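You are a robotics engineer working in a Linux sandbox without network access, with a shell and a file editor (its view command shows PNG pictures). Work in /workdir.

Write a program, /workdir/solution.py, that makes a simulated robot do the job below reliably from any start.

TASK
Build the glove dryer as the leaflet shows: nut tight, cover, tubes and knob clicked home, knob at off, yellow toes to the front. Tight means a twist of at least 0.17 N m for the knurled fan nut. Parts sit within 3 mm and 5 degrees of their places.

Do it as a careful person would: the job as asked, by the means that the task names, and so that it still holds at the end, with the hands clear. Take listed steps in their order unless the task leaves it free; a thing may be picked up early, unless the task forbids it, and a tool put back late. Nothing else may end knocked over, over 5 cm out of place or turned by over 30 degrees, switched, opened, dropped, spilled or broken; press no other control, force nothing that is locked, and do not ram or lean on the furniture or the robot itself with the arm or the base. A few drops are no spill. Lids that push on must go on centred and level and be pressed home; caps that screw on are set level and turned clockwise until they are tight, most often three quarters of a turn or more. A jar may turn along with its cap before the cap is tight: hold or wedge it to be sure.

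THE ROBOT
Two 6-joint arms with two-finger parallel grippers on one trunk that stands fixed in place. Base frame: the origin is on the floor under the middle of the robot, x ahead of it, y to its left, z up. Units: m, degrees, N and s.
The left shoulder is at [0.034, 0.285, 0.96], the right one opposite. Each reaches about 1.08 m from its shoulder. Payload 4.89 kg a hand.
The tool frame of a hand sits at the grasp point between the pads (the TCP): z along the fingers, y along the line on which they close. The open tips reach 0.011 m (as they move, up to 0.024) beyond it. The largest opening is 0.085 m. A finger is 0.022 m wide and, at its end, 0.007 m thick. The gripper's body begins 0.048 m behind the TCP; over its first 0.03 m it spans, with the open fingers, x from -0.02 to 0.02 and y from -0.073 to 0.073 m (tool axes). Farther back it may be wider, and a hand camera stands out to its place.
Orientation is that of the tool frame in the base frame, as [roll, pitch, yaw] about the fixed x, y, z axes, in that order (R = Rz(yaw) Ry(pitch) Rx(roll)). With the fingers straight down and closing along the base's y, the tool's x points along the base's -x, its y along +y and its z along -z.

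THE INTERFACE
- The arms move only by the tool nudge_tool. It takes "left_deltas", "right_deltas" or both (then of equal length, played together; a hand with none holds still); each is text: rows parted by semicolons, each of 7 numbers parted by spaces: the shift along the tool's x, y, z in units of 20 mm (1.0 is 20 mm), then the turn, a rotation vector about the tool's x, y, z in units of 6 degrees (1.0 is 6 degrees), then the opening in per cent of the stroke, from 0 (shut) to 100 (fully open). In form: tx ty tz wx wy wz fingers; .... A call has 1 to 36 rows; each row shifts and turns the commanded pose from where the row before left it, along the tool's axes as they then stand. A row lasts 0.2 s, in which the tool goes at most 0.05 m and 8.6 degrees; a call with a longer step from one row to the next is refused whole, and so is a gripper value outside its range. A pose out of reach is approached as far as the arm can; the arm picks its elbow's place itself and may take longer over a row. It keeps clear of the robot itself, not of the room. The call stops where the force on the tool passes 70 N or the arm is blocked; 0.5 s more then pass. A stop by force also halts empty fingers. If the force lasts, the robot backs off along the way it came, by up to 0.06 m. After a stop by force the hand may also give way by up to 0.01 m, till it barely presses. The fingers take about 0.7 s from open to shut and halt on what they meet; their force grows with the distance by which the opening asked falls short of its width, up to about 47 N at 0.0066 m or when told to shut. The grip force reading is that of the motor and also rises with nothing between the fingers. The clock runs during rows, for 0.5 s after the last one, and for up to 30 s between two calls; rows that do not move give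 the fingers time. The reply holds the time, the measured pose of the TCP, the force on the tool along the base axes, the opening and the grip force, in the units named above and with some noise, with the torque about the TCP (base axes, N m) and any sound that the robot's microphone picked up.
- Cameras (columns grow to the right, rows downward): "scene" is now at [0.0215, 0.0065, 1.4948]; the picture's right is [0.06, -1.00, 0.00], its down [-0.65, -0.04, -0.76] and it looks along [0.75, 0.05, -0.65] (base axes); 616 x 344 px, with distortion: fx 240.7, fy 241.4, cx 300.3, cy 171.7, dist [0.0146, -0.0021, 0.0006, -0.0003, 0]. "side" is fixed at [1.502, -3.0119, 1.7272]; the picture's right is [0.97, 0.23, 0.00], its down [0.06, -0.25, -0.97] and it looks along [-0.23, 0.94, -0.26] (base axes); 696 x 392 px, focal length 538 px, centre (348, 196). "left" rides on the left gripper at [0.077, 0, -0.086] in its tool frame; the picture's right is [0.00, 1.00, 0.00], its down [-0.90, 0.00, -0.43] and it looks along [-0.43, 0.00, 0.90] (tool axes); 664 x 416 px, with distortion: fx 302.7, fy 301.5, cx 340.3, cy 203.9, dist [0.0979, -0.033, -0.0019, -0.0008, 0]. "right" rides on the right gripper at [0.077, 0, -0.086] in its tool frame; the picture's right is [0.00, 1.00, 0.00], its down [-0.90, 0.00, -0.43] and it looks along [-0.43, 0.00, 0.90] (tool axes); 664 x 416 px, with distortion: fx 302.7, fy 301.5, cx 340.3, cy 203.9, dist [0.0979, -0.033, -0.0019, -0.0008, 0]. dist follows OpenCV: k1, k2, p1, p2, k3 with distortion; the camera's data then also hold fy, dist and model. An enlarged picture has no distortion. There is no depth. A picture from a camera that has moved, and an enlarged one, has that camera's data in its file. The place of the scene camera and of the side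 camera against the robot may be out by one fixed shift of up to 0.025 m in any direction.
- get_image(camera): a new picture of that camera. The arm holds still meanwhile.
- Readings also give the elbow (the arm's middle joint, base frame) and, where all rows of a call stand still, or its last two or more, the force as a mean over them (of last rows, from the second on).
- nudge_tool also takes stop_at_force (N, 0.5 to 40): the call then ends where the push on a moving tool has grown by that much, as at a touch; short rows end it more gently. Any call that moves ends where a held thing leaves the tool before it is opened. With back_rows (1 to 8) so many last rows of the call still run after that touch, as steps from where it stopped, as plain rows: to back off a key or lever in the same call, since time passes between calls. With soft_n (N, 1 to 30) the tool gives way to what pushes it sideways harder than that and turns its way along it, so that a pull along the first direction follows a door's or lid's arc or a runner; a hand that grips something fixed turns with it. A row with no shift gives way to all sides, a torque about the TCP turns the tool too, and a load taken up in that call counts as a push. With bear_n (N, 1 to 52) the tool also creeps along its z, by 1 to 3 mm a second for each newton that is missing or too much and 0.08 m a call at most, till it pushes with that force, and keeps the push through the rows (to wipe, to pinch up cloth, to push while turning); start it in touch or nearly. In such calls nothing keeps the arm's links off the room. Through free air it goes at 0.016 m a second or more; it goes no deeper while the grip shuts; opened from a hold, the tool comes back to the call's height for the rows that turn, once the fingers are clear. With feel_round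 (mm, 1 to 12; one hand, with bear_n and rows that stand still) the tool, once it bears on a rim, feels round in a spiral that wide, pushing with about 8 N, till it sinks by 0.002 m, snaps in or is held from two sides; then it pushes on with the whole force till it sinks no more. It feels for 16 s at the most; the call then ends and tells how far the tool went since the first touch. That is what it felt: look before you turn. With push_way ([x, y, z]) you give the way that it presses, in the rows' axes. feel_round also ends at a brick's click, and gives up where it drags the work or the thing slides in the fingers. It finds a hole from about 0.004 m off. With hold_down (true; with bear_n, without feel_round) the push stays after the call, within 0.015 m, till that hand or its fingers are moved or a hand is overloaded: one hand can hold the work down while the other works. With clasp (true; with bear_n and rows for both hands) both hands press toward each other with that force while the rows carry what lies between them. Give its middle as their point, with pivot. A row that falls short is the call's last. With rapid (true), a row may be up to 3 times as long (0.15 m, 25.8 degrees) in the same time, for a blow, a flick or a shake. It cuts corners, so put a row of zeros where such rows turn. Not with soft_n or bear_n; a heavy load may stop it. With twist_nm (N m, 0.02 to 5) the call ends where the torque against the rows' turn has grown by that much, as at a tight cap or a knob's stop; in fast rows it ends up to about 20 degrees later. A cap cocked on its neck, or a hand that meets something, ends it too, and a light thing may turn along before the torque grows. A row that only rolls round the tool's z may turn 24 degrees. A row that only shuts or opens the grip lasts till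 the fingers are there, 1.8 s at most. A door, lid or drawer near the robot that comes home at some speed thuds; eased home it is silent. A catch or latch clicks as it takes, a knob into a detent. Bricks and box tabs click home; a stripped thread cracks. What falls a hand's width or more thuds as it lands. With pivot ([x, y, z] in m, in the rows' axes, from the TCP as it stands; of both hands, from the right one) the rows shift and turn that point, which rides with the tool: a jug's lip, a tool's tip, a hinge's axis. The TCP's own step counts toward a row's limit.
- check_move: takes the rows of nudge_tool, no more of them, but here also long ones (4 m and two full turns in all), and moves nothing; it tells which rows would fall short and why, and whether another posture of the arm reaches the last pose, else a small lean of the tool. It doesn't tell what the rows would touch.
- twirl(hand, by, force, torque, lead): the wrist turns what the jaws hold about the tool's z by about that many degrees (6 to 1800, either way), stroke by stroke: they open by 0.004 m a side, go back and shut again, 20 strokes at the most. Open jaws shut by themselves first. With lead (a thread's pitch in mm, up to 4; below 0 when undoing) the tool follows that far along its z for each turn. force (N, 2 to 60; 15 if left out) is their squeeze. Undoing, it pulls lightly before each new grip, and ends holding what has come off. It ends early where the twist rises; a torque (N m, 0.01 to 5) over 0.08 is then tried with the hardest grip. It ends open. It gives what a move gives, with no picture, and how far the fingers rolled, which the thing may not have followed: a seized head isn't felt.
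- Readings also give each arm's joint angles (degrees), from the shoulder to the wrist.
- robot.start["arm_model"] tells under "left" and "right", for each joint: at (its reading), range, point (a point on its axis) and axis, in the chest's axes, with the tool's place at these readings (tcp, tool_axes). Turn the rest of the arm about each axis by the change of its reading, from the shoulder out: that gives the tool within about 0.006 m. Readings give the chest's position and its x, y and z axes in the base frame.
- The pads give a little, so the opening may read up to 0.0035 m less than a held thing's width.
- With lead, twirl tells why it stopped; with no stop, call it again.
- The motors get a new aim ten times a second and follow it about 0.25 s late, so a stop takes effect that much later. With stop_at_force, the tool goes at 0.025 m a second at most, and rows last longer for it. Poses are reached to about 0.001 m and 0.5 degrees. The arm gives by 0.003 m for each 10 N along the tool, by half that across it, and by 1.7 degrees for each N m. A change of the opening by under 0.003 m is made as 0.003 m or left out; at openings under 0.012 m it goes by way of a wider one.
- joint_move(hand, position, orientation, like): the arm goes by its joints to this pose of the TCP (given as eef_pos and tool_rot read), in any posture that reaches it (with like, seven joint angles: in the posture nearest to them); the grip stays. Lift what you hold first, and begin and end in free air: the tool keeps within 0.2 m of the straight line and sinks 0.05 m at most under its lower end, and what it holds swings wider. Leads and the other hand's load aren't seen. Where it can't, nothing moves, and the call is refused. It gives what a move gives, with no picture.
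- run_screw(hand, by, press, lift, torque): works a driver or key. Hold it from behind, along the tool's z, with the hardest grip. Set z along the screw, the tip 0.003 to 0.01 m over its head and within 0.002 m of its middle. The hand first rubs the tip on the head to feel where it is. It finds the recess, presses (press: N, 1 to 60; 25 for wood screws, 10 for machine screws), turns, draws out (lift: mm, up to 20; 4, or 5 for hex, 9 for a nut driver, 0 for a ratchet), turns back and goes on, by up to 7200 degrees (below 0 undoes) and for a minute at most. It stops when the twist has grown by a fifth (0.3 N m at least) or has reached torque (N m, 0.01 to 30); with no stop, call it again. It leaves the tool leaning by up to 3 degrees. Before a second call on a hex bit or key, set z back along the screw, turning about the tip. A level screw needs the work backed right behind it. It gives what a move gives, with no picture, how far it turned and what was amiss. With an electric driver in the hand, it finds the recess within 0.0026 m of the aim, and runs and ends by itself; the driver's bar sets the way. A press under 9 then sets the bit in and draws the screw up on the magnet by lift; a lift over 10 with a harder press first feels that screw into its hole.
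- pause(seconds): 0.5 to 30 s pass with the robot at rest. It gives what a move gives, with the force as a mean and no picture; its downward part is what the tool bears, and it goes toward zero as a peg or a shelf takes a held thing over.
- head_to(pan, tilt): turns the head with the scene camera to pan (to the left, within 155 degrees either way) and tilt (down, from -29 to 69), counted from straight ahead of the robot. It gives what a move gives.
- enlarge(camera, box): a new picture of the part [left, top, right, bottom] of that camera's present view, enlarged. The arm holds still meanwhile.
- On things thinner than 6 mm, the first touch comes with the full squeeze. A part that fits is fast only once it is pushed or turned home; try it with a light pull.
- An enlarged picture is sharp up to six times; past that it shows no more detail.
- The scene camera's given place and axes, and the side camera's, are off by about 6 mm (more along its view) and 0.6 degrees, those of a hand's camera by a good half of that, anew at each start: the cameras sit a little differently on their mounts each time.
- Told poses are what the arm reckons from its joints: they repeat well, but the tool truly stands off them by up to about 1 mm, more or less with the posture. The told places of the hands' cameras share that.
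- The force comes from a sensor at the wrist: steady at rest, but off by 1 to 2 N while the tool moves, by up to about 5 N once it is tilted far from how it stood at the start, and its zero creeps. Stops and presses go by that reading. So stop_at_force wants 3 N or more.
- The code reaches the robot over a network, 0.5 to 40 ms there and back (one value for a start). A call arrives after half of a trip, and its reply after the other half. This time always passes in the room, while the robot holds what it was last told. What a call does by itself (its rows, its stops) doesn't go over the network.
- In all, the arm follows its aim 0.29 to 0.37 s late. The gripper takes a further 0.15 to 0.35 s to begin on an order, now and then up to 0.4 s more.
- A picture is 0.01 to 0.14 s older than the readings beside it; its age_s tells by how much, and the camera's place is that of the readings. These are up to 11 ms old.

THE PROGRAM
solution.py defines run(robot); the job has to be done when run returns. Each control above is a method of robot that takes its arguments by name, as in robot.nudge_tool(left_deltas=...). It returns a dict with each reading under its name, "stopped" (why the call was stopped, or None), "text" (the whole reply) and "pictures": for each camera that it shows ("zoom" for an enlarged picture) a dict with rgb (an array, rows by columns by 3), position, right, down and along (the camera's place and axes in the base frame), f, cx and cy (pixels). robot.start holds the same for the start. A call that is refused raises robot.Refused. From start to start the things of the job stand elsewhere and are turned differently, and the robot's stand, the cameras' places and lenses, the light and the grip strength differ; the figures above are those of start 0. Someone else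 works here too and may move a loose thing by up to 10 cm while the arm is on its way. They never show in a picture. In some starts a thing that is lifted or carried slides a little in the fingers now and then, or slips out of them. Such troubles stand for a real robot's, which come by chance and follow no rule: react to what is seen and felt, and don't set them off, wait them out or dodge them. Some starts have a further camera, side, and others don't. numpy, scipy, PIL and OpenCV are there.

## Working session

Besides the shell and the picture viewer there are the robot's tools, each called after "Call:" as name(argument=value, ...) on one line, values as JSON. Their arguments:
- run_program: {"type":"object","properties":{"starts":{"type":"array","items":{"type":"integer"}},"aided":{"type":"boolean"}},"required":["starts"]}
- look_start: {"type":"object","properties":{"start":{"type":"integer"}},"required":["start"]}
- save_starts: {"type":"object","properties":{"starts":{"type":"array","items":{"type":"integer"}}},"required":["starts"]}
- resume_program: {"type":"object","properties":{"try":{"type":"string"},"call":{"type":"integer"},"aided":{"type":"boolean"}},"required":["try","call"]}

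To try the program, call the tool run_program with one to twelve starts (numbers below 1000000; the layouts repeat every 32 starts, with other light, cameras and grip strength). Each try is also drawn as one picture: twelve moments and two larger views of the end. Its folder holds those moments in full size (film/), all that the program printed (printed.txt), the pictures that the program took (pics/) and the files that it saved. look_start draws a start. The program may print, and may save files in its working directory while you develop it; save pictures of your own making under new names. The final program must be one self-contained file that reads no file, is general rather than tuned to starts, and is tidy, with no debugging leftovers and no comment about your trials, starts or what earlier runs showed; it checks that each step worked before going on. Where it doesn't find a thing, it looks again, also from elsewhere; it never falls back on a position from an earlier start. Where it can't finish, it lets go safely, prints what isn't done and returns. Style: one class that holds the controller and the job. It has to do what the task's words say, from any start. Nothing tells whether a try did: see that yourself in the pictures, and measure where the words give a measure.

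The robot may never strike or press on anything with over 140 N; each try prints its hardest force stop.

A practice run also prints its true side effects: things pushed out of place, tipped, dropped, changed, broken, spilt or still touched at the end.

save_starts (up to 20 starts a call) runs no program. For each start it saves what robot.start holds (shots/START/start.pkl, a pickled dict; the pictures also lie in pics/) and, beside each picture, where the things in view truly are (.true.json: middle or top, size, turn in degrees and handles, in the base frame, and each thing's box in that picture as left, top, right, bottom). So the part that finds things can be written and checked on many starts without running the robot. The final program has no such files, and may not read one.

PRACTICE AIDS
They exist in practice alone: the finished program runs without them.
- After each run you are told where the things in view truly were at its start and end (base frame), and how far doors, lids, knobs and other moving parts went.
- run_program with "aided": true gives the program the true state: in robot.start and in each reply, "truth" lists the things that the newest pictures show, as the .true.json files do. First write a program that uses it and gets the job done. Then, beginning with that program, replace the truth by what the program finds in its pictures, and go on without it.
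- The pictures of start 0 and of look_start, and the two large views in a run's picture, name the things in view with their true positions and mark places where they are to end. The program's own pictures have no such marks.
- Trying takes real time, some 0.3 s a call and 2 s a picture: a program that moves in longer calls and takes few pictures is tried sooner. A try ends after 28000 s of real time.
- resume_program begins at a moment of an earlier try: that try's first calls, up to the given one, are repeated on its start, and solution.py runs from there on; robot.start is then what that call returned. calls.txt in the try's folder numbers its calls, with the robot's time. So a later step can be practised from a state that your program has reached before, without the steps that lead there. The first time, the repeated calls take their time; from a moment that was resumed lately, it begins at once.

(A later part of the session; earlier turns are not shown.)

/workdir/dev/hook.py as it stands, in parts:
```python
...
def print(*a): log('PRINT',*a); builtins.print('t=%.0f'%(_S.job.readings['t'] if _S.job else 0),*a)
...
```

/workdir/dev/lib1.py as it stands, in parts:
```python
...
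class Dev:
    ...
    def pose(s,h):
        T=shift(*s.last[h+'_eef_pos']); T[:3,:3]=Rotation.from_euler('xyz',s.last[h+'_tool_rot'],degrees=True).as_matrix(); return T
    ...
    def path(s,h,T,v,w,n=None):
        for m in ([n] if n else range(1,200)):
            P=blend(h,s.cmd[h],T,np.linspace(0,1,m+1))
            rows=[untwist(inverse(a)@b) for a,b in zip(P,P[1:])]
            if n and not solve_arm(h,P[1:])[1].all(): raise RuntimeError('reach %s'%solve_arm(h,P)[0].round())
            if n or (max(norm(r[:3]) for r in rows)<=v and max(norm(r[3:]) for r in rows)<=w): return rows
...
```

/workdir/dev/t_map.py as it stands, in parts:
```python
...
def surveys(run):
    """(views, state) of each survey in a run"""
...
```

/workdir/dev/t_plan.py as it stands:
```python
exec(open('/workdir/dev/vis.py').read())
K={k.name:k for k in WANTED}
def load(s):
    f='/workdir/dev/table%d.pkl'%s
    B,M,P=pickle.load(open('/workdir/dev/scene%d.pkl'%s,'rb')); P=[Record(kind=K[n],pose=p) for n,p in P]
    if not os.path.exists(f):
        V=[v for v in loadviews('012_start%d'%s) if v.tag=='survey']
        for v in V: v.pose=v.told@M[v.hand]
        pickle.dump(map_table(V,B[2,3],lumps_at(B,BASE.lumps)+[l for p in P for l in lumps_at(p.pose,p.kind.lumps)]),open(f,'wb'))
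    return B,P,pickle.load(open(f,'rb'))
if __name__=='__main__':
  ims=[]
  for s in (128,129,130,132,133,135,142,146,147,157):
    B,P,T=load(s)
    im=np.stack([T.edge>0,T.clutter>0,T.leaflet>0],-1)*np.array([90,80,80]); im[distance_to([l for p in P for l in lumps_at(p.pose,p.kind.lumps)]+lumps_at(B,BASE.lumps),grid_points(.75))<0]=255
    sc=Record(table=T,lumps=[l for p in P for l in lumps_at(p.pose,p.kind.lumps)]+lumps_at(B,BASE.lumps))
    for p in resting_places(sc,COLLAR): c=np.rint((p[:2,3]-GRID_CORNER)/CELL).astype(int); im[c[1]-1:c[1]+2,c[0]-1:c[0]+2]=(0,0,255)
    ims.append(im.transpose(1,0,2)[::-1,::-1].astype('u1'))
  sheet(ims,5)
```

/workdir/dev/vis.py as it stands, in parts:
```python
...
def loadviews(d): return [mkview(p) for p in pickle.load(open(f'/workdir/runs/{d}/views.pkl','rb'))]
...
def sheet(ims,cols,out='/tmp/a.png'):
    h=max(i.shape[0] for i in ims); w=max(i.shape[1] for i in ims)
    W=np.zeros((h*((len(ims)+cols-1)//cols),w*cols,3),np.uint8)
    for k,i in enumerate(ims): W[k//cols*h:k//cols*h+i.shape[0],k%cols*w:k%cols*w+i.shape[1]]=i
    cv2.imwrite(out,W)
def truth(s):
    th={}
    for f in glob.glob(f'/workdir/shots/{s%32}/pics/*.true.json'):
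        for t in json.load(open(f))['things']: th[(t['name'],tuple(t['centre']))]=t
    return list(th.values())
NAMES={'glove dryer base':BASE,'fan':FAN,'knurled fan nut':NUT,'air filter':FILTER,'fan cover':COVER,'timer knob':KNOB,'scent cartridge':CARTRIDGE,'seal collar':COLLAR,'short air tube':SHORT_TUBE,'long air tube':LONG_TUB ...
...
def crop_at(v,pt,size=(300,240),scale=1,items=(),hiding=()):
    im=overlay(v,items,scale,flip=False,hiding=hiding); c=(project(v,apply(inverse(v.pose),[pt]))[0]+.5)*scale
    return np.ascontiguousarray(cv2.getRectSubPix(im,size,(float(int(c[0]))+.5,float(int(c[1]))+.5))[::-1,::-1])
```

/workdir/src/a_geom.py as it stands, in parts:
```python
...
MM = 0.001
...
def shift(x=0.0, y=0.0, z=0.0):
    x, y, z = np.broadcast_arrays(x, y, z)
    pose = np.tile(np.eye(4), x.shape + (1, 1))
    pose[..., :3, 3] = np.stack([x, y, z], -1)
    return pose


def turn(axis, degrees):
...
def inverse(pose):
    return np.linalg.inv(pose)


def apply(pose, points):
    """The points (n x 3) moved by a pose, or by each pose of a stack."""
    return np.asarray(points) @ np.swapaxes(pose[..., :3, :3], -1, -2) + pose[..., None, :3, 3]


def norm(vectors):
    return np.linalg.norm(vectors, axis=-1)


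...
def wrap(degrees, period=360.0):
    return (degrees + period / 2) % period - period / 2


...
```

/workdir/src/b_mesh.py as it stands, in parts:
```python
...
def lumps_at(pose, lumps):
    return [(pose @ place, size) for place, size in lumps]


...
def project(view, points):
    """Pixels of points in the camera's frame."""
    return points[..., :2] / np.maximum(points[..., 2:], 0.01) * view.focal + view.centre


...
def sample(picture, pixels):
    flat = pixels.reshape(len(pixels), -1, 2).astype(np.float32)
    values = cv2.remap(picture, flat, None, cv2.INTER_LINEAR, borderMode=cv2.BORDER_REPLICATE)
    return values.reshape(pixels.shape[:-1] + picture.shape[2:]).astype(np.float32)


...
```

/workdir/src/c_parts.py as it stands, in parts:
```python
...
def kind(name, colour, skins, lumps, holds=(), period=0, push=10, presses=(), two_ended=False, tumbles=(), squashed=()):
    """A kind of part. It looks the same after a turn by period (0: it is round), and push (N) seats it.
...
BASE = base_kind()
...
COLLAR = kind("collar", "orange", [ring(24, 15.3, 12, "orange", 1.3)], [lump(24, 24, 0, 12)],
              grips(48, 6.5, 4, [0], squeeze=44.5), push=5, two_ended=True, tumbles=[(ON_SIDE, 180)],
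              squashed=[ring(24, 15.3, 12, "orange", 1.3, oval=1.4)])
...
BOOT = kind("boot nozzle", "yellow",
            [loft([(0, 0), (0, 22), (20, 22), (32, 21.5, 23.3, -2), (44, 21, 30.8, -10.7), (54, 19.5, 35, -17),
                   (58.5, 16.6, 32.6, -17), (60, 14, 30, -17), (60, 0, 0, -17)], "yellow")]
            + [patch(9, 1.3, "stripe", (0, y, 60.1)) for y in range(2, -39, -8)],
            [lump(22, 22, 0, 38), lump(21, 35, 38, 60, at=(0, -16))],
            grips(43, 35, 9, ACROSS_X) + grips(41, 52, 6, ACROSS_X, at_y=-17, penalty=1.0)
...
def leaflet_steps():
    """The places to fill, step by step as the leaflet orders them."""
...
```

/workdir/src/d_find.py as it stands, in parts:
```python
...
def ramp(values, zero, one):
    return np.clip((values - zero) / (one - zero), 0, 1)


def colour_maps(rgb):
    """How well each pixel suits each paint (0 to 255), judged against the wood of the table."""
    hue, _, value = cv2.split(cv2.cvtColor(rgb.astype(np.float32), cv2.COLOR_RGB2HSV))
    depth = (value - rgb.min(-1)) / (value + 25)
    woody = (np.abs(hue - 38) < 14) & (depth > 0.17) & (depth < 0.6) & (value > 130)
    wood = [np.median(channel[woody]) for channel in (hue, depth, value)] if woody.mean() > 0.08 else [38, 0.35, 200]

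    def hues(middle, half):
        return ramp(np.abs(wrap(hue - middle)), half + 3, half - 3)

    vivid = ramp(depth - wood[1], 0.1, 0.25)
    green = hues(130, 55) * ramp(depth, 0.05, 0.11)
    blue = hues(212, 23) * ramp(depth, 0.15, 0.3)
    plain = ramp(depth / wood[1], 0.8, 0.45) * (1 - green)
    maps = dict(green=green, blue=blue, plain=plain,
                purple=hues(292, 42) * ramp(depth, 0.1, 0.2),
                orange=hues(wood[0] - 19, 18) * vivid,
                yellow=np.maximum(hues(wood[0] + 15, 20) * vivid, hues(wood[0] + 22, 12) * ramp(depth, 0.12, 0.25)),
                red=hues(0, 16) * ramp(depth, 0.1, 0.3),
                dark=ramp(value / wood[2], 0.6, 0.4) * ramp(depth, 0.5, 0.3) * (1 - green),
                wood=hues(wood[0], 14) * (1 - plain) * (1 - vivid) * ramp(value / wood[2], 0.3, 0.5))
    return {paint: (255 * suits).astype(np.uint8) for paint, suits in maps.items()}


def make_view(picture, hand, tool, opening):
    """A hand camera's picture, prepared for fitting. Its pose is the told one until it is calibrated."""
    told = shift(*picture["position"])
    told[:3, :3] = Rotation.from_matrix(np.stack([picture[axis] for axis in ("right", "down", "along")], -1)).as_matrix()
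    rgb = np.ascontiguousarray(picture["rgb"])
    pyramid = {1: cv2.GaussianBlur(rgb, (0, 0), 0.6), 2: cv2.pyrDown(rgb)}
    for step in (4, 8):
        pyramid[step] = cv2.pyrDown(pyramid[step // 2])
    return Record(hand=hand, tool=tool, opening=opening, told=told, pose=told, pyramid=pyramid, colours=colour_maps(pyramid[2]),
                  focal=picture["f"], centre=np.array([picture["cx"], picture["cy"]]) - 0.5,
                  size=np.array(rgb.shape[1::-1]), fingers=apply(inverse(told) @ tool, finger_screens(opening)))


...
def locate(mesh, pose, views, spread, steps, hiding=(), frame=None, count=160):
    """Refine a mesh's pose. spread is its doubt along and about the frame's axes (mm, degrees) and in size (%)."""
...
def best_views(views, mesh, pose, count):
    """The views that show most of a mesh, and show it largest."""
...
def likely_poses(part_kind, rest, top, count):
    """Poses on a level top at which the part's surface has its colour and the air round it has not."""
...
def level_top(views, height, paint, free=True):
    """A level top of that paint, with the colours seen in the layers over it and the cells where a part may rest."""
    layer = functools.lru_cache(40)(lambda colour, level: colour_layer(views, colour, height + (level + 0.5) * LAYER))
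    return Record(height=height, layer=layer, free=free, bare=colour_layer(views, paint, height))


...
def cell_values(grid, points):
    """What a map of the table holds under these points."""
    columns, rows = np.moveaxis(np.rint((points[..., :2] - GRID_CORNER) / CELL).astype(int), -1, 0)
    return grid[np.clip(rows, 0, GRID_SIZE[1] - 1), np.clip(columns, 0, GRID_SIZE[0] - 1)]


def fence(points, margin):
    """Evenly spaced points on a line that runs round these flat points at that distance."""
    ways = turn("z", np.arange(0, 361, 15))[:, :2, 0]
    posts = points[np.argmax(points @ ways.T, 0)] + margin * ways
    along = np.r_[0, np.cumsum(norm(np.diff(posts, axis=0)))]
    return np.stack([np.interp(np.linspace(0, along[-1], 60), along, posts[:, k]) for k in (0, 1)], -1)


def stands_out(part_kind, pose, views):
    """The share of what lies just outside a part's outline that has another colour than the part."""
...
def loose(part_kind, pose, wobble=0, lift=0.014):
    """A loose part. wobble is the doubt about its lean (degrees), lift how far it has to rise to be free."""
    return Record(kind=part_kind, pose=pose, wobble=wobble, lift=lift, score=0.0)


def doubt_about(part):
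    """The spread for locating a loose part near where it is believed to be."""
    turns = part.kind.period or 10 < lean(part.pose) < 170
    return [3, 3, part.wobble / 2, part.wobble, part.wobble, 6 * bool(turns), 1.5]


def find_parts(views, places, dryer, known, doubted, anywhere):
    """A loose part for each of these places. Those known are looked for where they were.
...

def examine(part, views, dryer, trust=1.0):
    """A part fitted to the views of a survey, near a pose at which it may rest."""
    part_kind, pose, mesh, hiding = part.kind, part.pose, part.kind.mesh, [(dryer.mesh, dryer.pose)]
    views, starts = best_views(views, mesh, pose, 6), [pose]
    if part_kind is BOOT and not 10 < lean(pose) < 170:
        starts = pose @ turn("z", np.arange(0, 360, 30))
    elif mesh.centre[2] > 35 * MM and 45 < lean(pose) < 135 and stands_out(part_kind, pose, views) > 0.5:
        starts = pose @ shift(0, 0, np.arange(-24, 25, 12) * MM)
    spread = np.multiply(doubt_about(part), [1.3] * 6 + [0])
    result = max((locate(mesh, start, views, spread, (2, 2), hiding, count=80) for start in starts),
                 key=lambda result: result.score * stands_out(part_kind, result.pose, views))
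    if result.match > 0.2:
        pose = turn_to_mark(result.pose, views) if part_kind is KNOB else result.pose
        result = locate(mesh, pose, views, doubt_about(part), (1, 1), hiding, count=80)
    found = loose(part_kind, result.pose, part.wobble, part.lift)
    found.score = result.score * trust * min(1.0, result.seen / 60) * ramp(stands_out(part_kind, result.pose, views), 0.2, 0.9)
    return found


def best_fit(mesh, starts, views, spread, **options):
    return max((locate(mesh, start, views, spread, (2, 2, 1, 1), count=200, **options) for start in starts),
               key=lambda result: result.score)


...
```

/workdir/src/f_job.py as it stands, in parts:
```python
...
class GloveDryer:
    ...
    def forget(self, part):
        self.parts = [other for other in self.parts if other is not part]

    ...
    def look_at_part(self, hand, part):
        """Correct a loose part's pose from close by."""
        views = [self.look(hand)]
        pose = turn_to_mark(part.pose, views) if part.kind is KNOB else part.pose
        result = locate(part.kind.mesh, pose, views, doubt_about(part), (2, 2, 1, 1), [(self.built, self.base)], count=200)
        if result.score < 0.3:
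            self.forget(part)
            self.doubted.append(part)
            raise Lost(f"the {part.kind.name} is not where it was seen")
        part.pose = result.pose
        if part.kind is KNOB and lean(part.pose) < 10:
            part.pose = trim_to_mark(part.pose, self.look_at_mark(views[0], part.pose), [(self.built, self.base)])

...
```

```bash
cd /workdir && grep -n "parts .* of\|collar <.*est-true\|^ *\[collar" runs/017_start145/log.txt | grep -v "now\|next_move" | cut -c1-130 | head -30; sed -n 415,427p runs/017_start137/log.txt | cut -c1-200; grep -m8 "^ *\[collar" runs/017_start137/log.txt; cat > /tmp/t.py <<'EOF'
exec(open('/workdir/dev/t_map.py').read().rsplit("if __name__",1)[0])
ims=[]
for run,xy in (('017_start145',(.724,.435)),('017_start137',(.706,.407))):
    for k,(vs,st) in enumerate(surveys(run)):
        h=st['base'][2,3]; pose=shift(*xy,h); dryer=Record(pose=st['base'],mesh=BASE.mesh,lumps=lumps_at(st['base'],BASE.lumps))
        top=level_top(vs,h,'wood'); ground=cell_values(top.bare, fence(apply(pose, COLLAR.mesh.corners)[:, :2], 12 * MM))
        f=examine(loose(COLLAR,pose),vs,dryer); L=likely_poses(COLLAR,COLLAR.rests[0],top,30)
        print(run,k,'ground %.2f score %.2f stands %.2f'%(np.mean(ground>.2),f.score,stands_out(COLLAR,f.pose,best_views(vs,COLLAR.mesh,pose,6))),[i for i,p in enumerate(L) if norm((p-pose)[:2,3])<.01],len(L))
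        if k==0:
            for v in best_views(vs,COLLAR.mesh,pose,5): ims.append(crop_at(v,pose[:3,3],(260,200),1,[(COLLAR.mesh,f.pose)]))
        if k>=2: break
sheet(ims,5)
EOF
python3 /tmp/t.py
```

```text
39:  base <0.8841 -0.1851 0.7397 l0 h-93> est-true [ 1.1 -0.1 -0.3] yaw 0.0 parts 16 of 18
52:     [collar <0.6712 0.1314 0.7397 l0 h-0>] 0.41 est-true [ 1.2 -0.6 -0.3] yaw -0.0
53:     [collar <0.8252 0.2950 0.7397 l0 h0>] 0.40 est-true [ 1.2  0.  -0.3] yaw 0.0
70:  base <0.8837 -0.1851 0.7397 l0 h-93> est-true [ 0.7 -0.1 -0.3] yaw 0.0 parts 16 of 18
77:     [collar <0.6711 0.1316 0.7397 l0 h0>] 0.51 est-true [ 1.1 -0.4 -0.3] yaw 0.0
84:     [collar <0.8249 0.2950 0.7397 l0 h0>] 0.39 est-true [ 0.9  0.  -0.3] yaw 0.0
99:  base <0.8841 -0.1851 0.7397 l0 h-93> est-true [ 1.1 -0.1 -0.3] yaw 0.0 parts 16 of 18
109:     [collar <0.6712 0.1319 0.7397 l0 h0>] 0.50 est-true [ 1.2 -0.1 -0.3] yaw 0.0
113:     [collar <0.8251 0.2958 0.7397 l0 h0>] 0.44 est-true [ 1.1  0.8 -0.3] yaw 0.0
496:  base <0.8839 -0.1852 0.7397 l0 h-93> est-true [ 0.9 -0.2 -0.3] yaw 0.0 parts 8 of 10
517:  base <0.8838 -0.1853 0.7397 l0 h-93> est-true [ 0.8 -0.3 -0.3] yaw 0.1 parts 9 of 10
526:     [collar <0.6545 0.3264 0.7397 l0 h-0>] 0.39 est-true [ 0.5 -0.6 -0.3] yaw -0.0
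539:  base <0.8839 -0.1852 0.7397 l0 h-93> est-true [ 0.9 -0.2 -0.3] yaw 0.1 parts 9 of 10
547:     [collar <0.6546 0.3268 0.7397 l0 h-0>] 0.36 est-true [ 0.6 -0.2 -0.3] yaw -0.0
605:  base <0.8839 -0.1852 0.7397 l0 h-93> est-true [ 0.9 -0.2 -0.3] yaw 0.0 parts 8 of 9
  find_at_place() = fit(sup 0.82 match 0.89 seen 119 vals [-0.  -0.1 -0.2  0.2  0.2  0.   1.1] beside 0.1 above -0.2 lean 0.2 turned 0.0) 
    AT collar [74] est-true [ 0.5 -0.  -1.4] yaw 0.0
next_move([4]) = MOVE(collar left <0.7031 0.3992 0.7388 l0 h15> tool<0.7031 0.3992 0.7627 l180 h-165> w48 -> <0.7000 0.0840 0.7388 l0 h-15> tool<0.7000 0.0840 0.7627 l180 h165> cost 5.0 table) 
pick(MOVE(collar left <0.7031 0.3992 0.7388 l0 h15> tool<0.7031 0.3992 0.7627 l180 h-165> w48 -> <0.7000 0.0840 0.7388 l0 h-15> tool<0.7000 0.0840 0.7627 l180 h165> cost 5.0 table))
  park(right)
    plan_route() = route(room 45 cost 0.51 ) 
    #246 t520  R11 <0.4195 -0.4507 1.1179 l180 h-180> w62.4/62.0 g0 F[0 0 0]  
    #247 t521  R1 <0.4199 -0.4509 1.1202 l180 h-180> w62.4/62.0 g0 F[0 0 0]  
  plan_route() = route(room 59 cost 0.46 ) 
  #248 t524  L10 <0.7028 0.3991 0.8229 l180 h-165> w62.4/62.0 g0 F[-1  0 -1]  
  look_at_part(left, [collar <0.7031 0.3992 0.7388 l0 h15>])
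    see [view75] fit(sup 0.33 match 0.45 seen 132 vals [-3.6  0.7 -0.   0.   0.  -0.  -0.3]) 
PRINT trying again, as the collar is not where it was seen
     [collar <0.7435 0.0121 0.7388 l0 h0>] 0.62 est-true [-0.5  0.1 -1.2] yaw 0.0
     [collar <0.7438 0.2874 0.7388 l0 h0>] 0.59 est-true [-0.2 -0.6 -1.2] yaw 0.0
     [collar <0.6912 0.1130 0.7388 l0 h-0>] 0.59 est-true [-0.8  0.  -1.2] yaw -0.0
     [collar <0.7031 0.3992 0.7388 l0 h-0>] 0.29 est-true [-2.9 -7.8 -1.2] yaw -0.0
     [collar <0.7051 0.4072 0.7388 l0 h-0>] 0.54 est-true [-0.9  0.2 -1.2] yaw -0.0Traceback (most recent call last):
  File "/tmp/t.py", line 1, in <module>
    exec(open('/workdir/dev/t_map.py').read().rsplit("if __name__",1)[0])
    ~~~~^^^^^^^^^^^^^^^^^^^^^^^^^^^^^^^^^^^^^^^^^^^^^^^^^^^^^^^^^^^^^^^^^
  File "<string>", line 28
    vs=[v for v in loadviews('012_start'+run) if v.tag=='survey']; exec(open('/workdir/dev/t_plan.py').read().rsplit("
                                                                                                                     ^
SyntaxError: unterminated string literal (detected at line 28)
```

View /tmp/a.png

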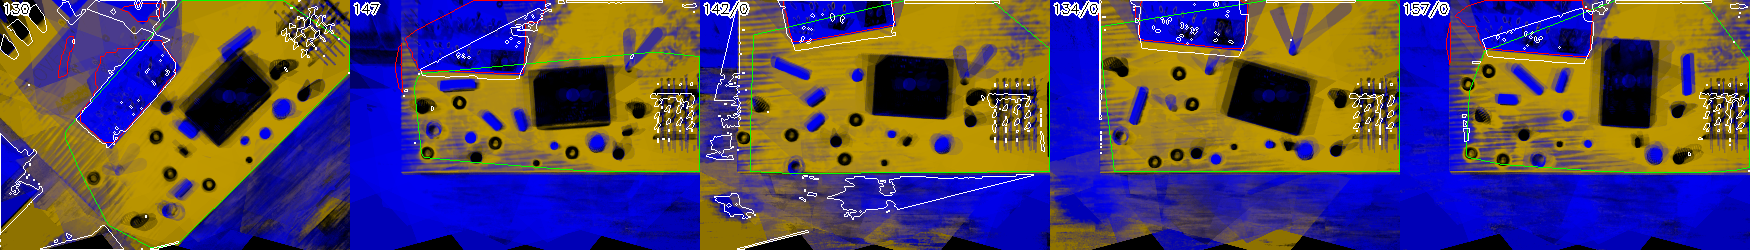

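```bash
cd /workdir && sed -i '1s/.*/exec(open("\/workdir\/dev\/t_map.py").read().split("\\nif __name__")[0])/' /tmp/t.py && python3 /tmp/t.py
```

```text
017_start145 0 ground 0.43 score 0.34 stands 0.89 [0] 6
017_start145 1 ground 0.40 score 0.33 stands 0.88 [1] 7
017_start145 2 ground 0.50 score 0.35 stands 0.89 [0] 7
017_start137 0 ground 1.00 score 0.48 stands 0.89 [3] 4
017_start137 1 ground 1.00 score 0.49 stands 0.89 [0] 2
017_start137 2 ground 1.00 score 0.54 stands 0.87 [0] 1
```

View /tmp/a.png

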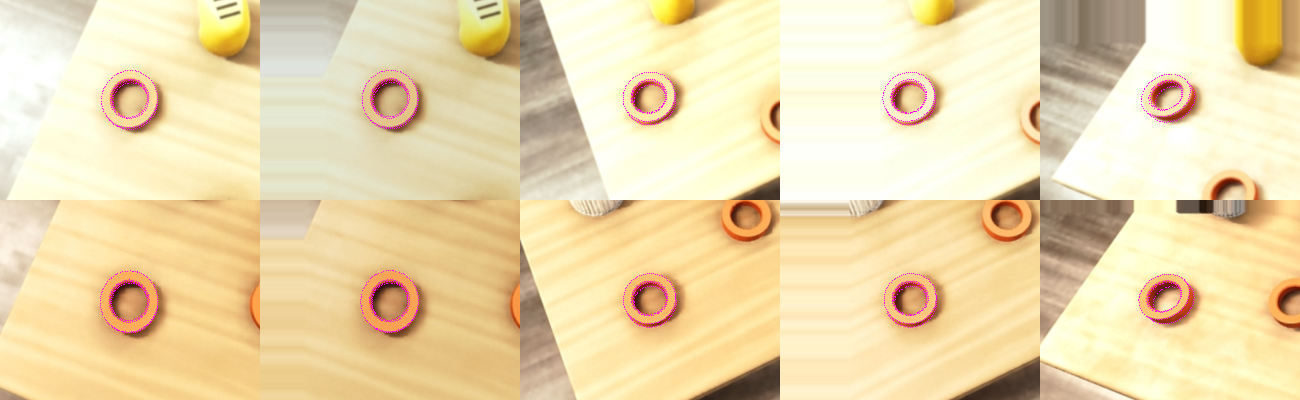

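```bash
cd /workdir && cat > dev/t_survey.py <<'EOF'
# benchmark of find_parts on first surveys; reference = dev/ref/RUN.pkl (made with REF=1 from all states + truth)
exec(open("/workdir/dev/t_map.py").read().split("\nif __name__")[0])
from multiprocessing import Pool
def first(run):
    if run.isdigit():
        B,M,P=pickle.load(open('/workdir/dev/scene%s.pkl'%run,'rb')); V=[v for v in loadviews('012_start'+run) if v.tag=='survey']
        for v in V: v.pose=v.told@M[v.hand]
        return V,B,P
    vs,st=next(surveys(run)); P=list(st['parts'])
    T=[t for t in vs[0].truth or [] if t['name'] in NAMES and NAMES[t['name']] is COLLAR]
    for t in truth(int(run.split('start')[1])):
        if NAMES.get(t['name']) is COLLAR and not any(n=='collar' and norm(p[:2,3]-t['centre'][:2])<.004 for n,p in P):
            P=[(n,p) for n,p in P if not(n=='collar' and norm(p[:2,3]-t['centre'][:2])<.02)]+[('collar',shift(*t['centre'][:2],st['base'][2,3]))]
    return vs,st['base'],P
def one(run):
    V,B,P=first(run); t=time.process_time()
    places=[s for st in leaflet_steps() for s in st]; dryer=Record(pose=B,mesh=BASE.mesh,lumps=lumps_at(B,BASE.lumps))
    F=find_parts(V,places,dryer,[],[],bool(os.environ.get('ANY')))
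    cen=lambda k,p:apply(p,[k.mesh.centre])[0]
    bad=[f for f in F if not any(n==f.kind.name and norm(cen(f.kind,p)-cen(f.kind,f.pose))<.004 for n,p in P)]
    miss=[(n,p) for n,p in P if not any(n==f.kind.name and norm(cen(f.kind,p)-cen(f.kind,f.pose))<.004 for f in F)]
    low=sorted(F,key=lambda f:f.score)[:3]
    return '%s n%d t%.0f low %s %s %s'%(run[-3:],len(F),time.process_time()-t,' '.join('%s%.2f'%(f.kind.name[:4],f.score) for f in low),' '.join('EXTRA %s %s %.2f'%(f.kind.name,f.pose[:2,3].round(3),f.score) for f in bad),' '.join('MISS %s %s'%(n,p[:2,3].round(3)) for n,p in miss)),[(f.kind.name,f.score) for f in F]
if __name__=='__main__':
    runs=sys.argv[1:] or '128 130 132 135 146 147'.split()+[os.path.basename(d) for d in sorted(glob.glob('/workdir/runs/01[6-9]_start*'))]
    S={}
    with Pool(2) as p:
        for r,sc in p.imap(one,runs):
            print(r,flush=True)
            for n,s in sc: S.setdefault(n,[]).append(s)
    print(' '.join('%s %.2f/%.2f'%(n[:5],np.percentile(s,5),np.median(s)) for n,s in S.items()))
EOF
time python3 dev/t_survey.py; cat > /tmp/t.py <<'EOF'
exec(open("/workdir/dev/t_survey.py").read().split("\nif __name__")[0])
ims=[]
for run,xy in (('017_start145',(.724,.435)),('017_start137',(.706,.407))):
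    V,B,P=first(run)
    for v in best_views(V,COLLAR.mesh,shift(*xy,B[2,3]),6)[::2]:
        c=v.colours; ims.append(np.vstack([v.pyramid[2][::-1,::-1,::-1],np.dstack([c['plain'],c['yellow']//2+c['wood']//3,c['orange']])[::-1,::-1]]))
        p=project(v,apply(inverse(v.pose),[[xy[0]+.02,xy[1],B[2,3]+.012],[xy[0]+.04,xy[1],B[2,3]]])); print(sample(v.pyramid[1],p).tolist())
sheet(ims,6)
EOF
python3 /tmp/t.py
```

```text
128 n18 t13 low shor0.35 coll0.38 filt0.43  
130 n18 t13 low long0.40 coll0.45 shor0.47  
132 n18 t14 low fan 0.44 knob0.49 coll0.54  
135 n18 t14 low coll0.53 coll0.53 glov0.54  
146 n18 t13 low long0.45 fan 0.51 long0.55  
147 n18 t13 low long0.54 fan 0.54 coll0.55  
129 n18 t14 low fan 0.47 long0.53 knob0.54  
131 n18 t15 low fan 0.50 shor0.51 boot0.54  
133 n18 t16 low fan 0.49 long0.52 coll0.55  
134 n18 t14 low fan 0.45 shor0.53 shor0.54  
142 n18 t14 low long0.45 fan 0.51 knob0.54  
157 n17 t14 low fan 0.46 knob0.46 filt0.49  MISS collar [0.685 0.415]
136 n18 t15 low coll0.48 fan 0.48 long0.52  
137 n18 t14 low coll0.29 long0.46 shor0.48 EXTRA collar [0.703 0.399] 0.29 MISS collar [0.706 0.407]
138 n18 t15 low fan 0.49 cove0.50 shor0.51  
145 n16 t16 low fan 0.33 shor0.35 long0.40  MISS collar [0.724 0.434] MISS collar [0.654 0.326]
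149 n18 t14 low glov0.43 fan 0.45 long0.46  
150 n18 t13 low fan 0.45 knob0.52 shor0.52  
151 n17 t14 low long0.33 fan 0.33 filt0.39  MISS collar [0.733 0.451]
154 n18 t13 low fan 0.43 cart0.48 shor0.48  
155 n18 t13 low coll0.27 fan 0.34 long0.45 EXTRA collar [0.818 0.523] 0.27 MISS collar [0.817 0.531]
159 n18 t15 low long0.45 fan 0.52 filt0.61  
fan 0.60/0.78 long  0.41/0.55 colla 0.41/0.59 glove 0.52/0.63 boot  0.55/0.67 knob 0.46/0.56 cover 0.49/0.58 short 0.46/0.56 fan n 0.33/0.48 cartr 0.47/0.59 filte 0.43/0.64
[[254.0, 225.0, 165.0], [254.0, 248.0, 209.0]]
[[255.0, 238.0, 178.0], [254.0, 255.0, 211.0]]
[[255.0, 232.0, 181.0], [255.0, 255.0, 224.0]]
[[255.0, 174.0, 92.0], [247.0, 211.0, 144.0]]
[[254.0, 190.0, 109.0], [255.0, 221.0, 153.0]]
[[253.0, 199.0, 117.0], [254.0, 243.0, 188.0]]
real	2m42.158s
user	5m16.574s
sys	0m0.812s
```

View /tmp/a.png

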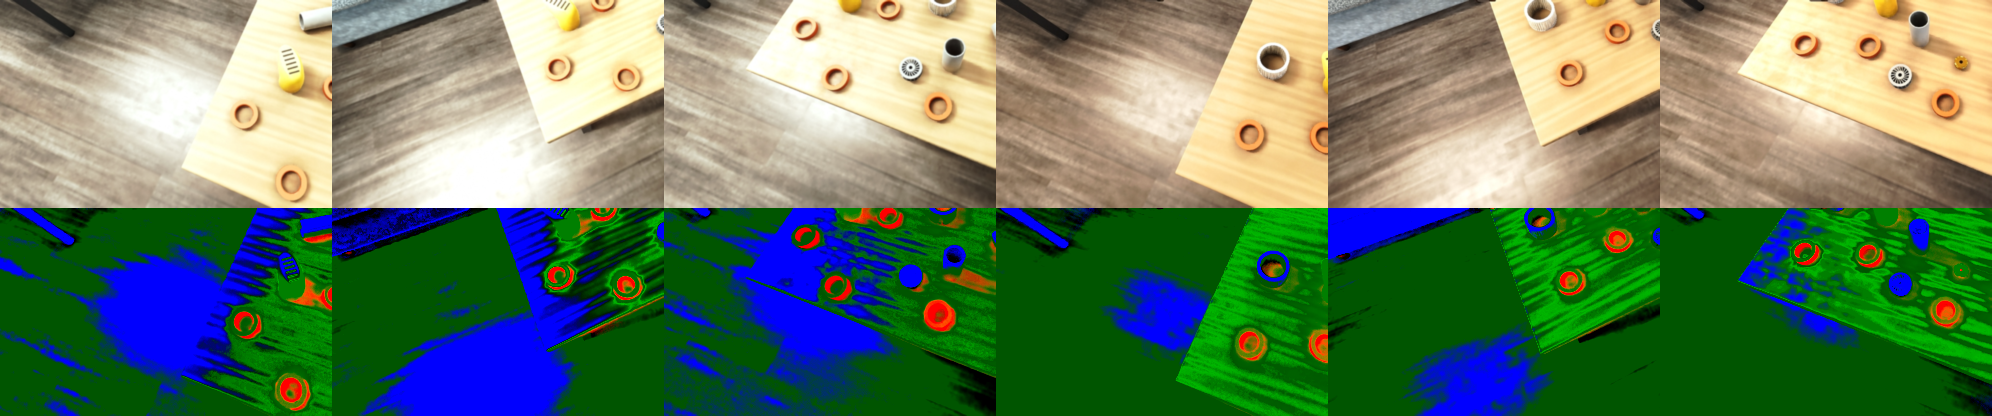

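```bash
cd /workdir && python3 - <<'EOF'
p='src/d_find.py'; s=open(p).read()
old=s[s.index('def colour_maps'):s.index('def make_view')]
new='''def tones(rgb):
    """Each pixel's hue (degrees), depth of colour (0 to 1) and brightness (0 to 255)."""
    hue, _, value = cv2.split(cv2.cvtColor(rgb.astype(np.float32), cv2.COLOR_RGB2HSV))
    return hue, (value - rgb.min(-1)) / (value + 25), value


def colour_maps(rgb):
    """How well each pixel suits each paint (0 to 255), judged against the table's wood and the glare on it."""
    hue, depth, value = tones(rgb)
    woody = (np.abs(hue - 38) < 14) & (depth > 0.17) & (depth < 0.55) & (value > 130)
    wood = [38, 0.35, 200]
    if woody.mean() > 0.08:
        woody &= depth * value > 0.65 * np.percentile((depth * value)[woody], 90)
        wood = [np.median(channel[woody]) for channel in (hue, depth, value)]
    near_hue, near_depth, near_value = tones(cv2.medianBlur(rgb, 61))
    glare = (near_value > max(235, wood[2] - 10)) & (near_depth < wood[1]) & (np.abs(near_hue - 50) < 22)
    ground_hue, ground_depth = np.where(glare, near_hue, wood[0]), np.where(glare, near_depth, wood[1])

    def hues(middle, half):
        return ramp(np.abs(wrap(hue - middle)), half + 3, half - 3)

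    vivid = ramp(depth - ground_depth, 0.08, 0.22)
    green = hues(130, 55) * ramp(depth, 0.05, 0.11)
    blue = hues(212, 23) * ramp(depth, 0.15, 0.3)
    plain = ramp(depth / wood[1], 0.8, 0.45) * (1 - green)
    washed_out = glare * ramp(np.abs(depth - near_depth), 0.1, 0.05) * (value > 235)
    maps = dict(green=green, blue=blue, plain=plain * (1 - washed_out * ramp(depth, 0.03, 0.07)),
                purple=hues(292, 42) * ramp(depth, 0.1, 0.2),
                orange=hues((ground_hue - 1) / 2, (ground_hue - 1) / 2) * vivid,
                yellow=np.maximum(hues(wood[0] + 15, 20) * vivid, hues(wood[0] + 22, 12) * ramp(depth, 0.12, 0.25) * (1 - washed_out)),
                red=hues(0, 16) * ramp(depth, 0.1, 0.3),
                dark=ramp(value / wood[2], 0.6, 0.4) * ramp(depth, 0.5, 0.3) * (1 - green),
                wood=np.maximum(hues(wood[0], 14) * (1 - plain) * (1 - vivid) * ramp(value / wood[2], 0.3, 0.5), washed_out))
    return {paint: (255 * suits).astype(np.uint8) for paint, suits in maps.items()}


'''
s=s.replace(old,new)
a="result = max((locate(mesh, start, views, spread, (2, 2), hiding, count=80)"
assert a in s
s=s.replace(a,"result = max((locate(mesh, start, views, spread, (4, 2, 2), hiding, count=80)")
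open(p,'w').write(s)
EOF
python3 /tmp/t.py >/dev/null; time python3 dev/t_survey.py
```

```text
128 n18 t16 low coll0.27 shor0.36 cart0.47 EXTRA collar [0.644 0.459] 0.27 MISS collar [0.645 0.467]
130 n18 t17 low long0.41 shor0.47 coll0.47  
132 n18 t16 low coll0.26 fan 0.45 knob0.49 EXTRA collar [0.813 0.423] 0.26 MISS collar [0.814 0.43 ]
135 n16 t17 low boot0.53 glov0.54 long0.56  MISS collar [0.759 0.295] MISS collar [0.689 0.411]
146 n18 t15 low long0.46 fan 0.52 long0.54  
147 n17 t14 low long0.55 fan 0.56 long0.58  MISS collar [0.687 0.393]
129 n18 t15 low fan 0.48 long0.53 knob0.54  
131 n18 t15 low fan 0.50 shor0.51 filt0.54  
133 n18 t18 low fan 0.51 long0.52 coll0.55  
134 n17 t15 low fan 0.46 shor0.53 shor0.55  MISS collar [0.678 0.191]
142 n17 t15 low long0.45 fan 0.50 coll0.54  MISS boot nozzle [0.87  0.461]
157 n17 t18 low knob0.47 fan 0.49 glov0.52  MISS collar [0.685 0.415]
136 n18 t16 low fan 0.49 long0.52 cart0.53  
137 n18 t15 low coll0.26 long0.46 fan 0.46 EXTRA collar [0.703 0.399] 0.26 MISS collar [0.706 0.407]
138 n17 t15 low cove0.50 fan 0.51 shor0.51  MISS collar [0.705 0.457]
145 n17 t15 low coll0.25 coll0.26 coll0.28 EXTRA collar [0.723 0.426] 0.28 EXTRA collar [0.826 0.286] 0.26 EXTRA collar [0.669 0.123] 0.25 MISS collar [0.671 0.132] MISS collar [0.825 0.296] MISS collar [0.724 0.434] MISS collar [0.654 0.326]
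149 n16 t14 low glov0.43 fan 0.47 long0.47  MISS collar [0.868 0.443] MISS collar [0.759 0.377]
150 n16 t14 low fan 0.46 shor0.52 knob0.53  MISS collar [0.682 0.423] MISS collar [0.664 0.323]
151 n17 t14 low long0.33 fan 0.34 filt0.39  MISS collar [0.733 0.451]
154 n18 t14 low fan 0.44 cart0.48 shor0.49  
155 n16 t16 low coll0.28 fan 0.35 long0.45 EXTRA collar [0.817 0.523] 0.28 MISS collar [0.842 0.225] MISS collar [0.664 0.141] MISS collar [0.817 0.531]
159 n18 t17 low long0.45 fan 0.54 boot0.61  
fan 0.63/0.78 long  0.42/0.55 colla 0.27/0.63 glove 0.52/0.63 boot  0.54/0.67 knob 0.47/0.57 short 0.47/0.56 cover 0.49/0.58 fan n 0.34/0.49 filte 0.48/0.64 cartr 0.47/0.58
real	3m1.882s
user	5m53.392s
sys	0m0.604s
```

View /tmp/a.png

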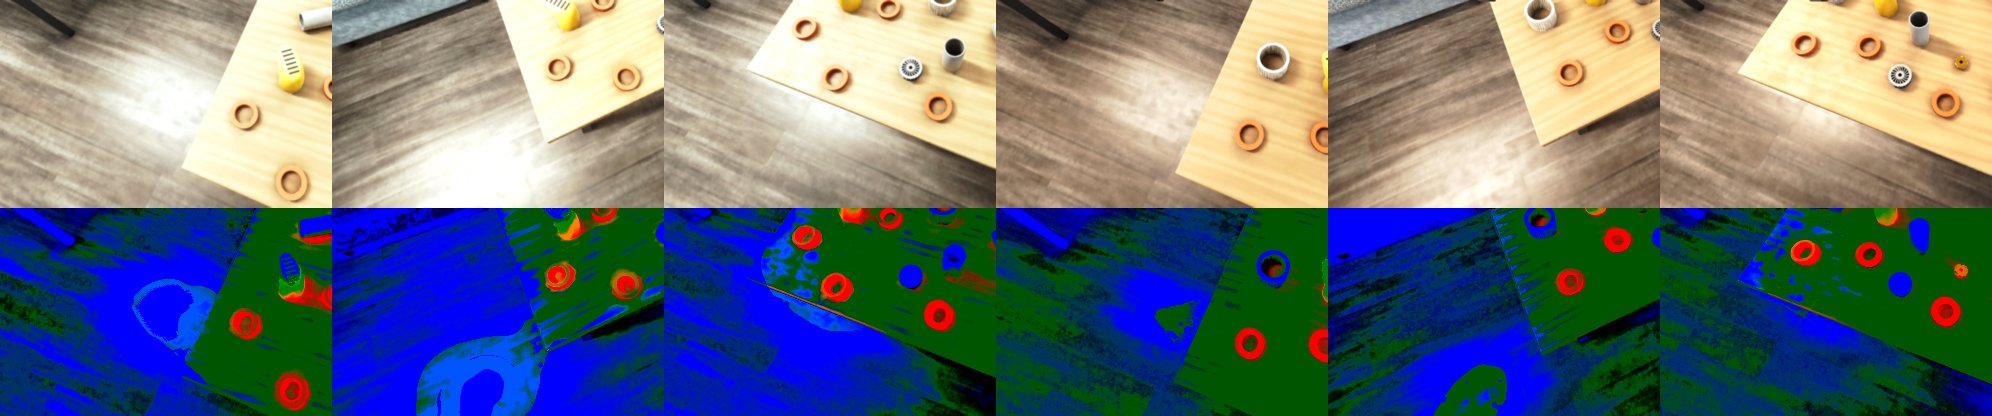

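```bash
cd /workdir && python3 - <<'EOF'
p='src/d_find.py'; s=open(p).read()
old=s[s.index('    spread = np.multiply(doubt_about(part), [1.3] * 6 + [0])'):s.index('    if result.match > 0.2:')]
new='''    spread = np.multiply(doubt_about(part), [1.3] * 6 + [0])

    def best_from(poses):
        return max((locate(mesh, start, views, spread, (2, 2), hiding, count=80) for start in poses),
                   key=lambda result: result.score * stands_out(part_kind, result.pose, views))

    result = best_from(starts)
    if result.match > 0.35 and result.support < 0.55 and stands_out(part_kind, result.pose, views) > 0.4:
        result = best_from(nearby(result.pose))
'''
s=s.replace(old,new)
s=s.replace('''def examine(''','''def nearby(pose):
    """A pose and others round it, from which a fit may get past a shadow or a wrong edge."""
    ways = 8 * MM * turn("z", np.arange(0, 360, 60))[:, :2, 0]
    return [pose, *shift(*ways.T) @ pose]


def examine(''')
open(p,'w').write(s)
p='src/f_job.py'; s=open(p).read()
old=s[s.index('        result = locate(part.kind.mesh, pose, views, doubt_about(part), (2, 2, 1, 1)'):s.index('        if result.score < 0.3:\n            self.forget(part)')]
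new='''        for starts in ([pose], nearby(pose)):
            result = best_fit(part.kind.mesh, starts, views, doubt_about(part), hiding=[(self.built, self.base)])
            if result.score > 0.42:
                break
'''
s=s.replace(old,new)
open(p,'w').write(s)
EOF
time python3 dev/t_survey.py
```

```text
128 n18 t24 low shor0.36 coll0.40 cart0.47  
130 n18 t28 low long0.42 coll0.47 shor0.47  
132 n18 t26 low fan 0.45 knob0.49 long0.54  
135 n18 t30 low coll0.53 boot0.54 glov0.54  
146 n18 t28 low long0.46 fan 0.52 long0.55  
147 n18 t26 low long0.54 fan 0.56 long0.59  
129 n18 t28 low fan 0.48 long0.52 knob0.54  
131 n18 t26 low fan 0.50 shor0.51 filt0.54  
133 n18 t31 low fan 0.50 long0.52 coll0.55  
134 n18 t23 low fan 0.46 shor0.53 shor0.55  
142 n17 t28 low long0.45 fan 0.49 coll0.54  MISS boot nozzle [0.87  0.461]
157 n18 t30 low knob0.47 fan 0.49 coll0.50  
136 n18 t28 low fan 0.49 long0.52 cart0.53  
137 n18 t27 low long0.46 fan 0.46 shor0.50  
138 n18 t26 low cove0.50 fan 0.51 shor0.51  
145 n17 t27 low coll0.28 fan 0.33 coll0.35 EXTRA collar [0.723 0.426] 0.28 MISS collar [0.724 0.434] MISS collar [0.654 0.326]
149 n18 t29 low glov0.43 fan 0.47 long0.47  
150 n18 t24 low fan 0.46 shor0.53 knob0.53  
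151 n18 t25 low long0.33 fan 0.34 filt0.39  
154 n18 t27 low fan 0.44 cart0.48 shor0.49  
155 n18 t27 low coll0.28 fan 0.35 long0.46 EXTRA collar [0.818 0.523] 0.28 MISS collar [0.817 0.531]
159 n18 t30 low long0.45 fan 0.54 filt0.61  
fan 0.63/0.78 long  0.42/0.55 colla 0.42/0.62 glove 0.52/0.63 boot  0.54/0.67 knob 0.47/0.57 short 0.46/0.56 cover 0.49/0.58 fan n 0.34/0.48 filte 0.48/0.64 cartr 0.47/0.59
real	5m11.139s
user	10m11.483s
sys	0m0.751s
```

```bash
cd /workdir && cat > /tmp/t.py <<'EOF'
exec(open("/workdir/dev/t_survey.py").read().split("\nif __name__")[0])
ims=[]
for run,k,xy in (('017_start145',COLLAR,(.724,.434)),('017_start145',COLLAR,(.654,.326)),('017_start155',COLLAR,(.817,.531)),('016_start142',BOOT,(.87,.461))):
    V,B,P=first(run); pose=min((p for n,p in P if n==k.name),key=lambda p:norm(p[:2,3]-xy)); h=B[2,3]
    dryer=Record(pose=B,mesh=BASE.mesh,lumps=lumps_at(B,BASE.lumps)); top=level_top(V,h,'wood')
    L=[p for p in likely_poses(k,k.rests[0],top,30) if norm((p-pose)[:2,3])<.03]; vs=best_views(V,k.mesh,pose,6)
    print(run,[((p-pose)[:2,3]*1e3).round() for p in L],'ground',np.mean(cell_values(top.bare, fence(apply(pose, k.mesh.corners)[:, :2], 12 * MM))>.2))
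    for st in [pose]+(nearby(L[0]) if L else []):
        r=locate(k.mesh,st,vs,[4,4,0,0,0,0,0],(2,2),count=80); print('   ',((st-pose)[:2,3]*1e3).round(),((r.pose-pose)[:2,3]*1e3).round(1),'sup %.2f match %.2f stands %.2f'%(r.support,r.match,stands_out(k,r.pose,vs)))
    for v in vs[:3]:
        ims.append(crop_at(v,pose[:3,3],(200,160),1,[(k.mesh,pose)])); v.rgb=np.dstack([cv2.resize(v.colours[c],tuple(v.size.tolist())) for c in (k.colour,'wood','plain')]); ims.append(crop_at(v,pose[:3,3],(200,160),1,[]))
sheet(ims,6)
EOF
python3 /tmp/t.py
```

```text
017_start145 [array([-4., -6.])] ground 1.0
    [0. 0.] [0.1 0.7] sup 0.65 match 0.69 stands 0.76
    [-4. -6.] [-1.9 -7.1] sup 0.59 match 0.68 stands 0.89
    [ 4. -6.] [0.2 0.6] sup 0.64 match 0.69 stands 0.76
    [0. 1.] [0.1 0.7] sup 0.65 match 0.69 stands 0.76
    [-8.  1.] [-0.   0.6] sup 0.64 match 0.69 stands 0.76
    [-12.  -6.] [-1.8 -6.9] sup 0.60 match 0.69 stands 0.89
    [ -8. -13.] [-2.5 -6.9] sup 0.59 match 0.68 stands 0.89
    [  0. -13.] [-1.8 -7.3] sup 0.60 match 0.68 stands 0.89
017_start145 [array([-2., -6.])] ground 1.0
    [0. 0.] [0.1 0.4] sup 0.66 match 0.67 stands 0.81
    [-2. -6.] [-3.4 -7.3] sup 0.56 match 0.62 stands 0.77
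    [ 6. -6.] [0.1 0.4] sup 0.65 match 0.67 stands 0.81
    [2. 1.] [0.1 0.4] sup 0.66 match 0.67 stands 0.81
    [-6.  1.] [0.  0.4] sup 0.66 match 0.67 stands 0.81
    [-10.  -6.] [-3.1 -7.5] sup 0.54 match 0.63 stands 0.77
    [ -6. -13.] [-3.6 -7.3] sup 0.56 match 0.62 stands 0.77
    [  2. -13.] [-4.5 -6.9] sup 0.55 match 0.60 stands 0.77
017_start155 [array([-1., -7.])] ground 0.9333333333333333
    [0. 0.] [ 0.3 -0.3] sup 0.69 match 0.65 stands 0.93
    [-1. -7.] [-0.1 -7.9] sup 0.61 match 0.55 stands 0.95
    [ 7. -7.] [ 0.3 -0.3] sup 0.65 match 0.65 stands 0.93
    [ 3. -0.] [ 0.3 -0.3] sup 0.69 match 0.65 stands 0.93
    [-5. -0.] [ 0.3 -0.3] sup 0.69 match 0.65 stands 0.93
    [-9. -7.] [ 0.1 -0.3] sup 0.65 match 0.65 stands 0.93
    [ -5. -14.] [-0.4 -8. ] sup 0.61 match 0.55 stands 0.95
    [  3. -14.] [ 0.3 -7.9] sup 0.61 match 0.55 stands 0.94
016_start142 [array([ -6., -17.])] ground 0.9666666666666667
    [0. 0.] [0.1 0.1] sup 0.76 match 0.59 stands 0.99
    [ -6. -17.] [ -4.5 -10.9] sup 0.47 match 0.50 stands 0.80
    [  2. -17.] [ -4.9 -10.6] sup 0.47 match 0.51 stands 0.80
    [ -2. -10.] [  2.1 -13.6] sup 0.47 match 0.42 stands 0.84
    [-10. -10.] [-6.6 -8.1] sup 0.43 match 0.54 stands 0.75
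    [-14. -17.] [ -9.1 -17.9] sup 0.43 match 0.50 stands 0.82
    [-10. -24.] [ -5.8 -16.2] sup 0.47 match 0.44 stands 0.84
    [ -2. -24.] [ -1.4 -25.4] sup 0.40 match 0.30 stands 0.86
```

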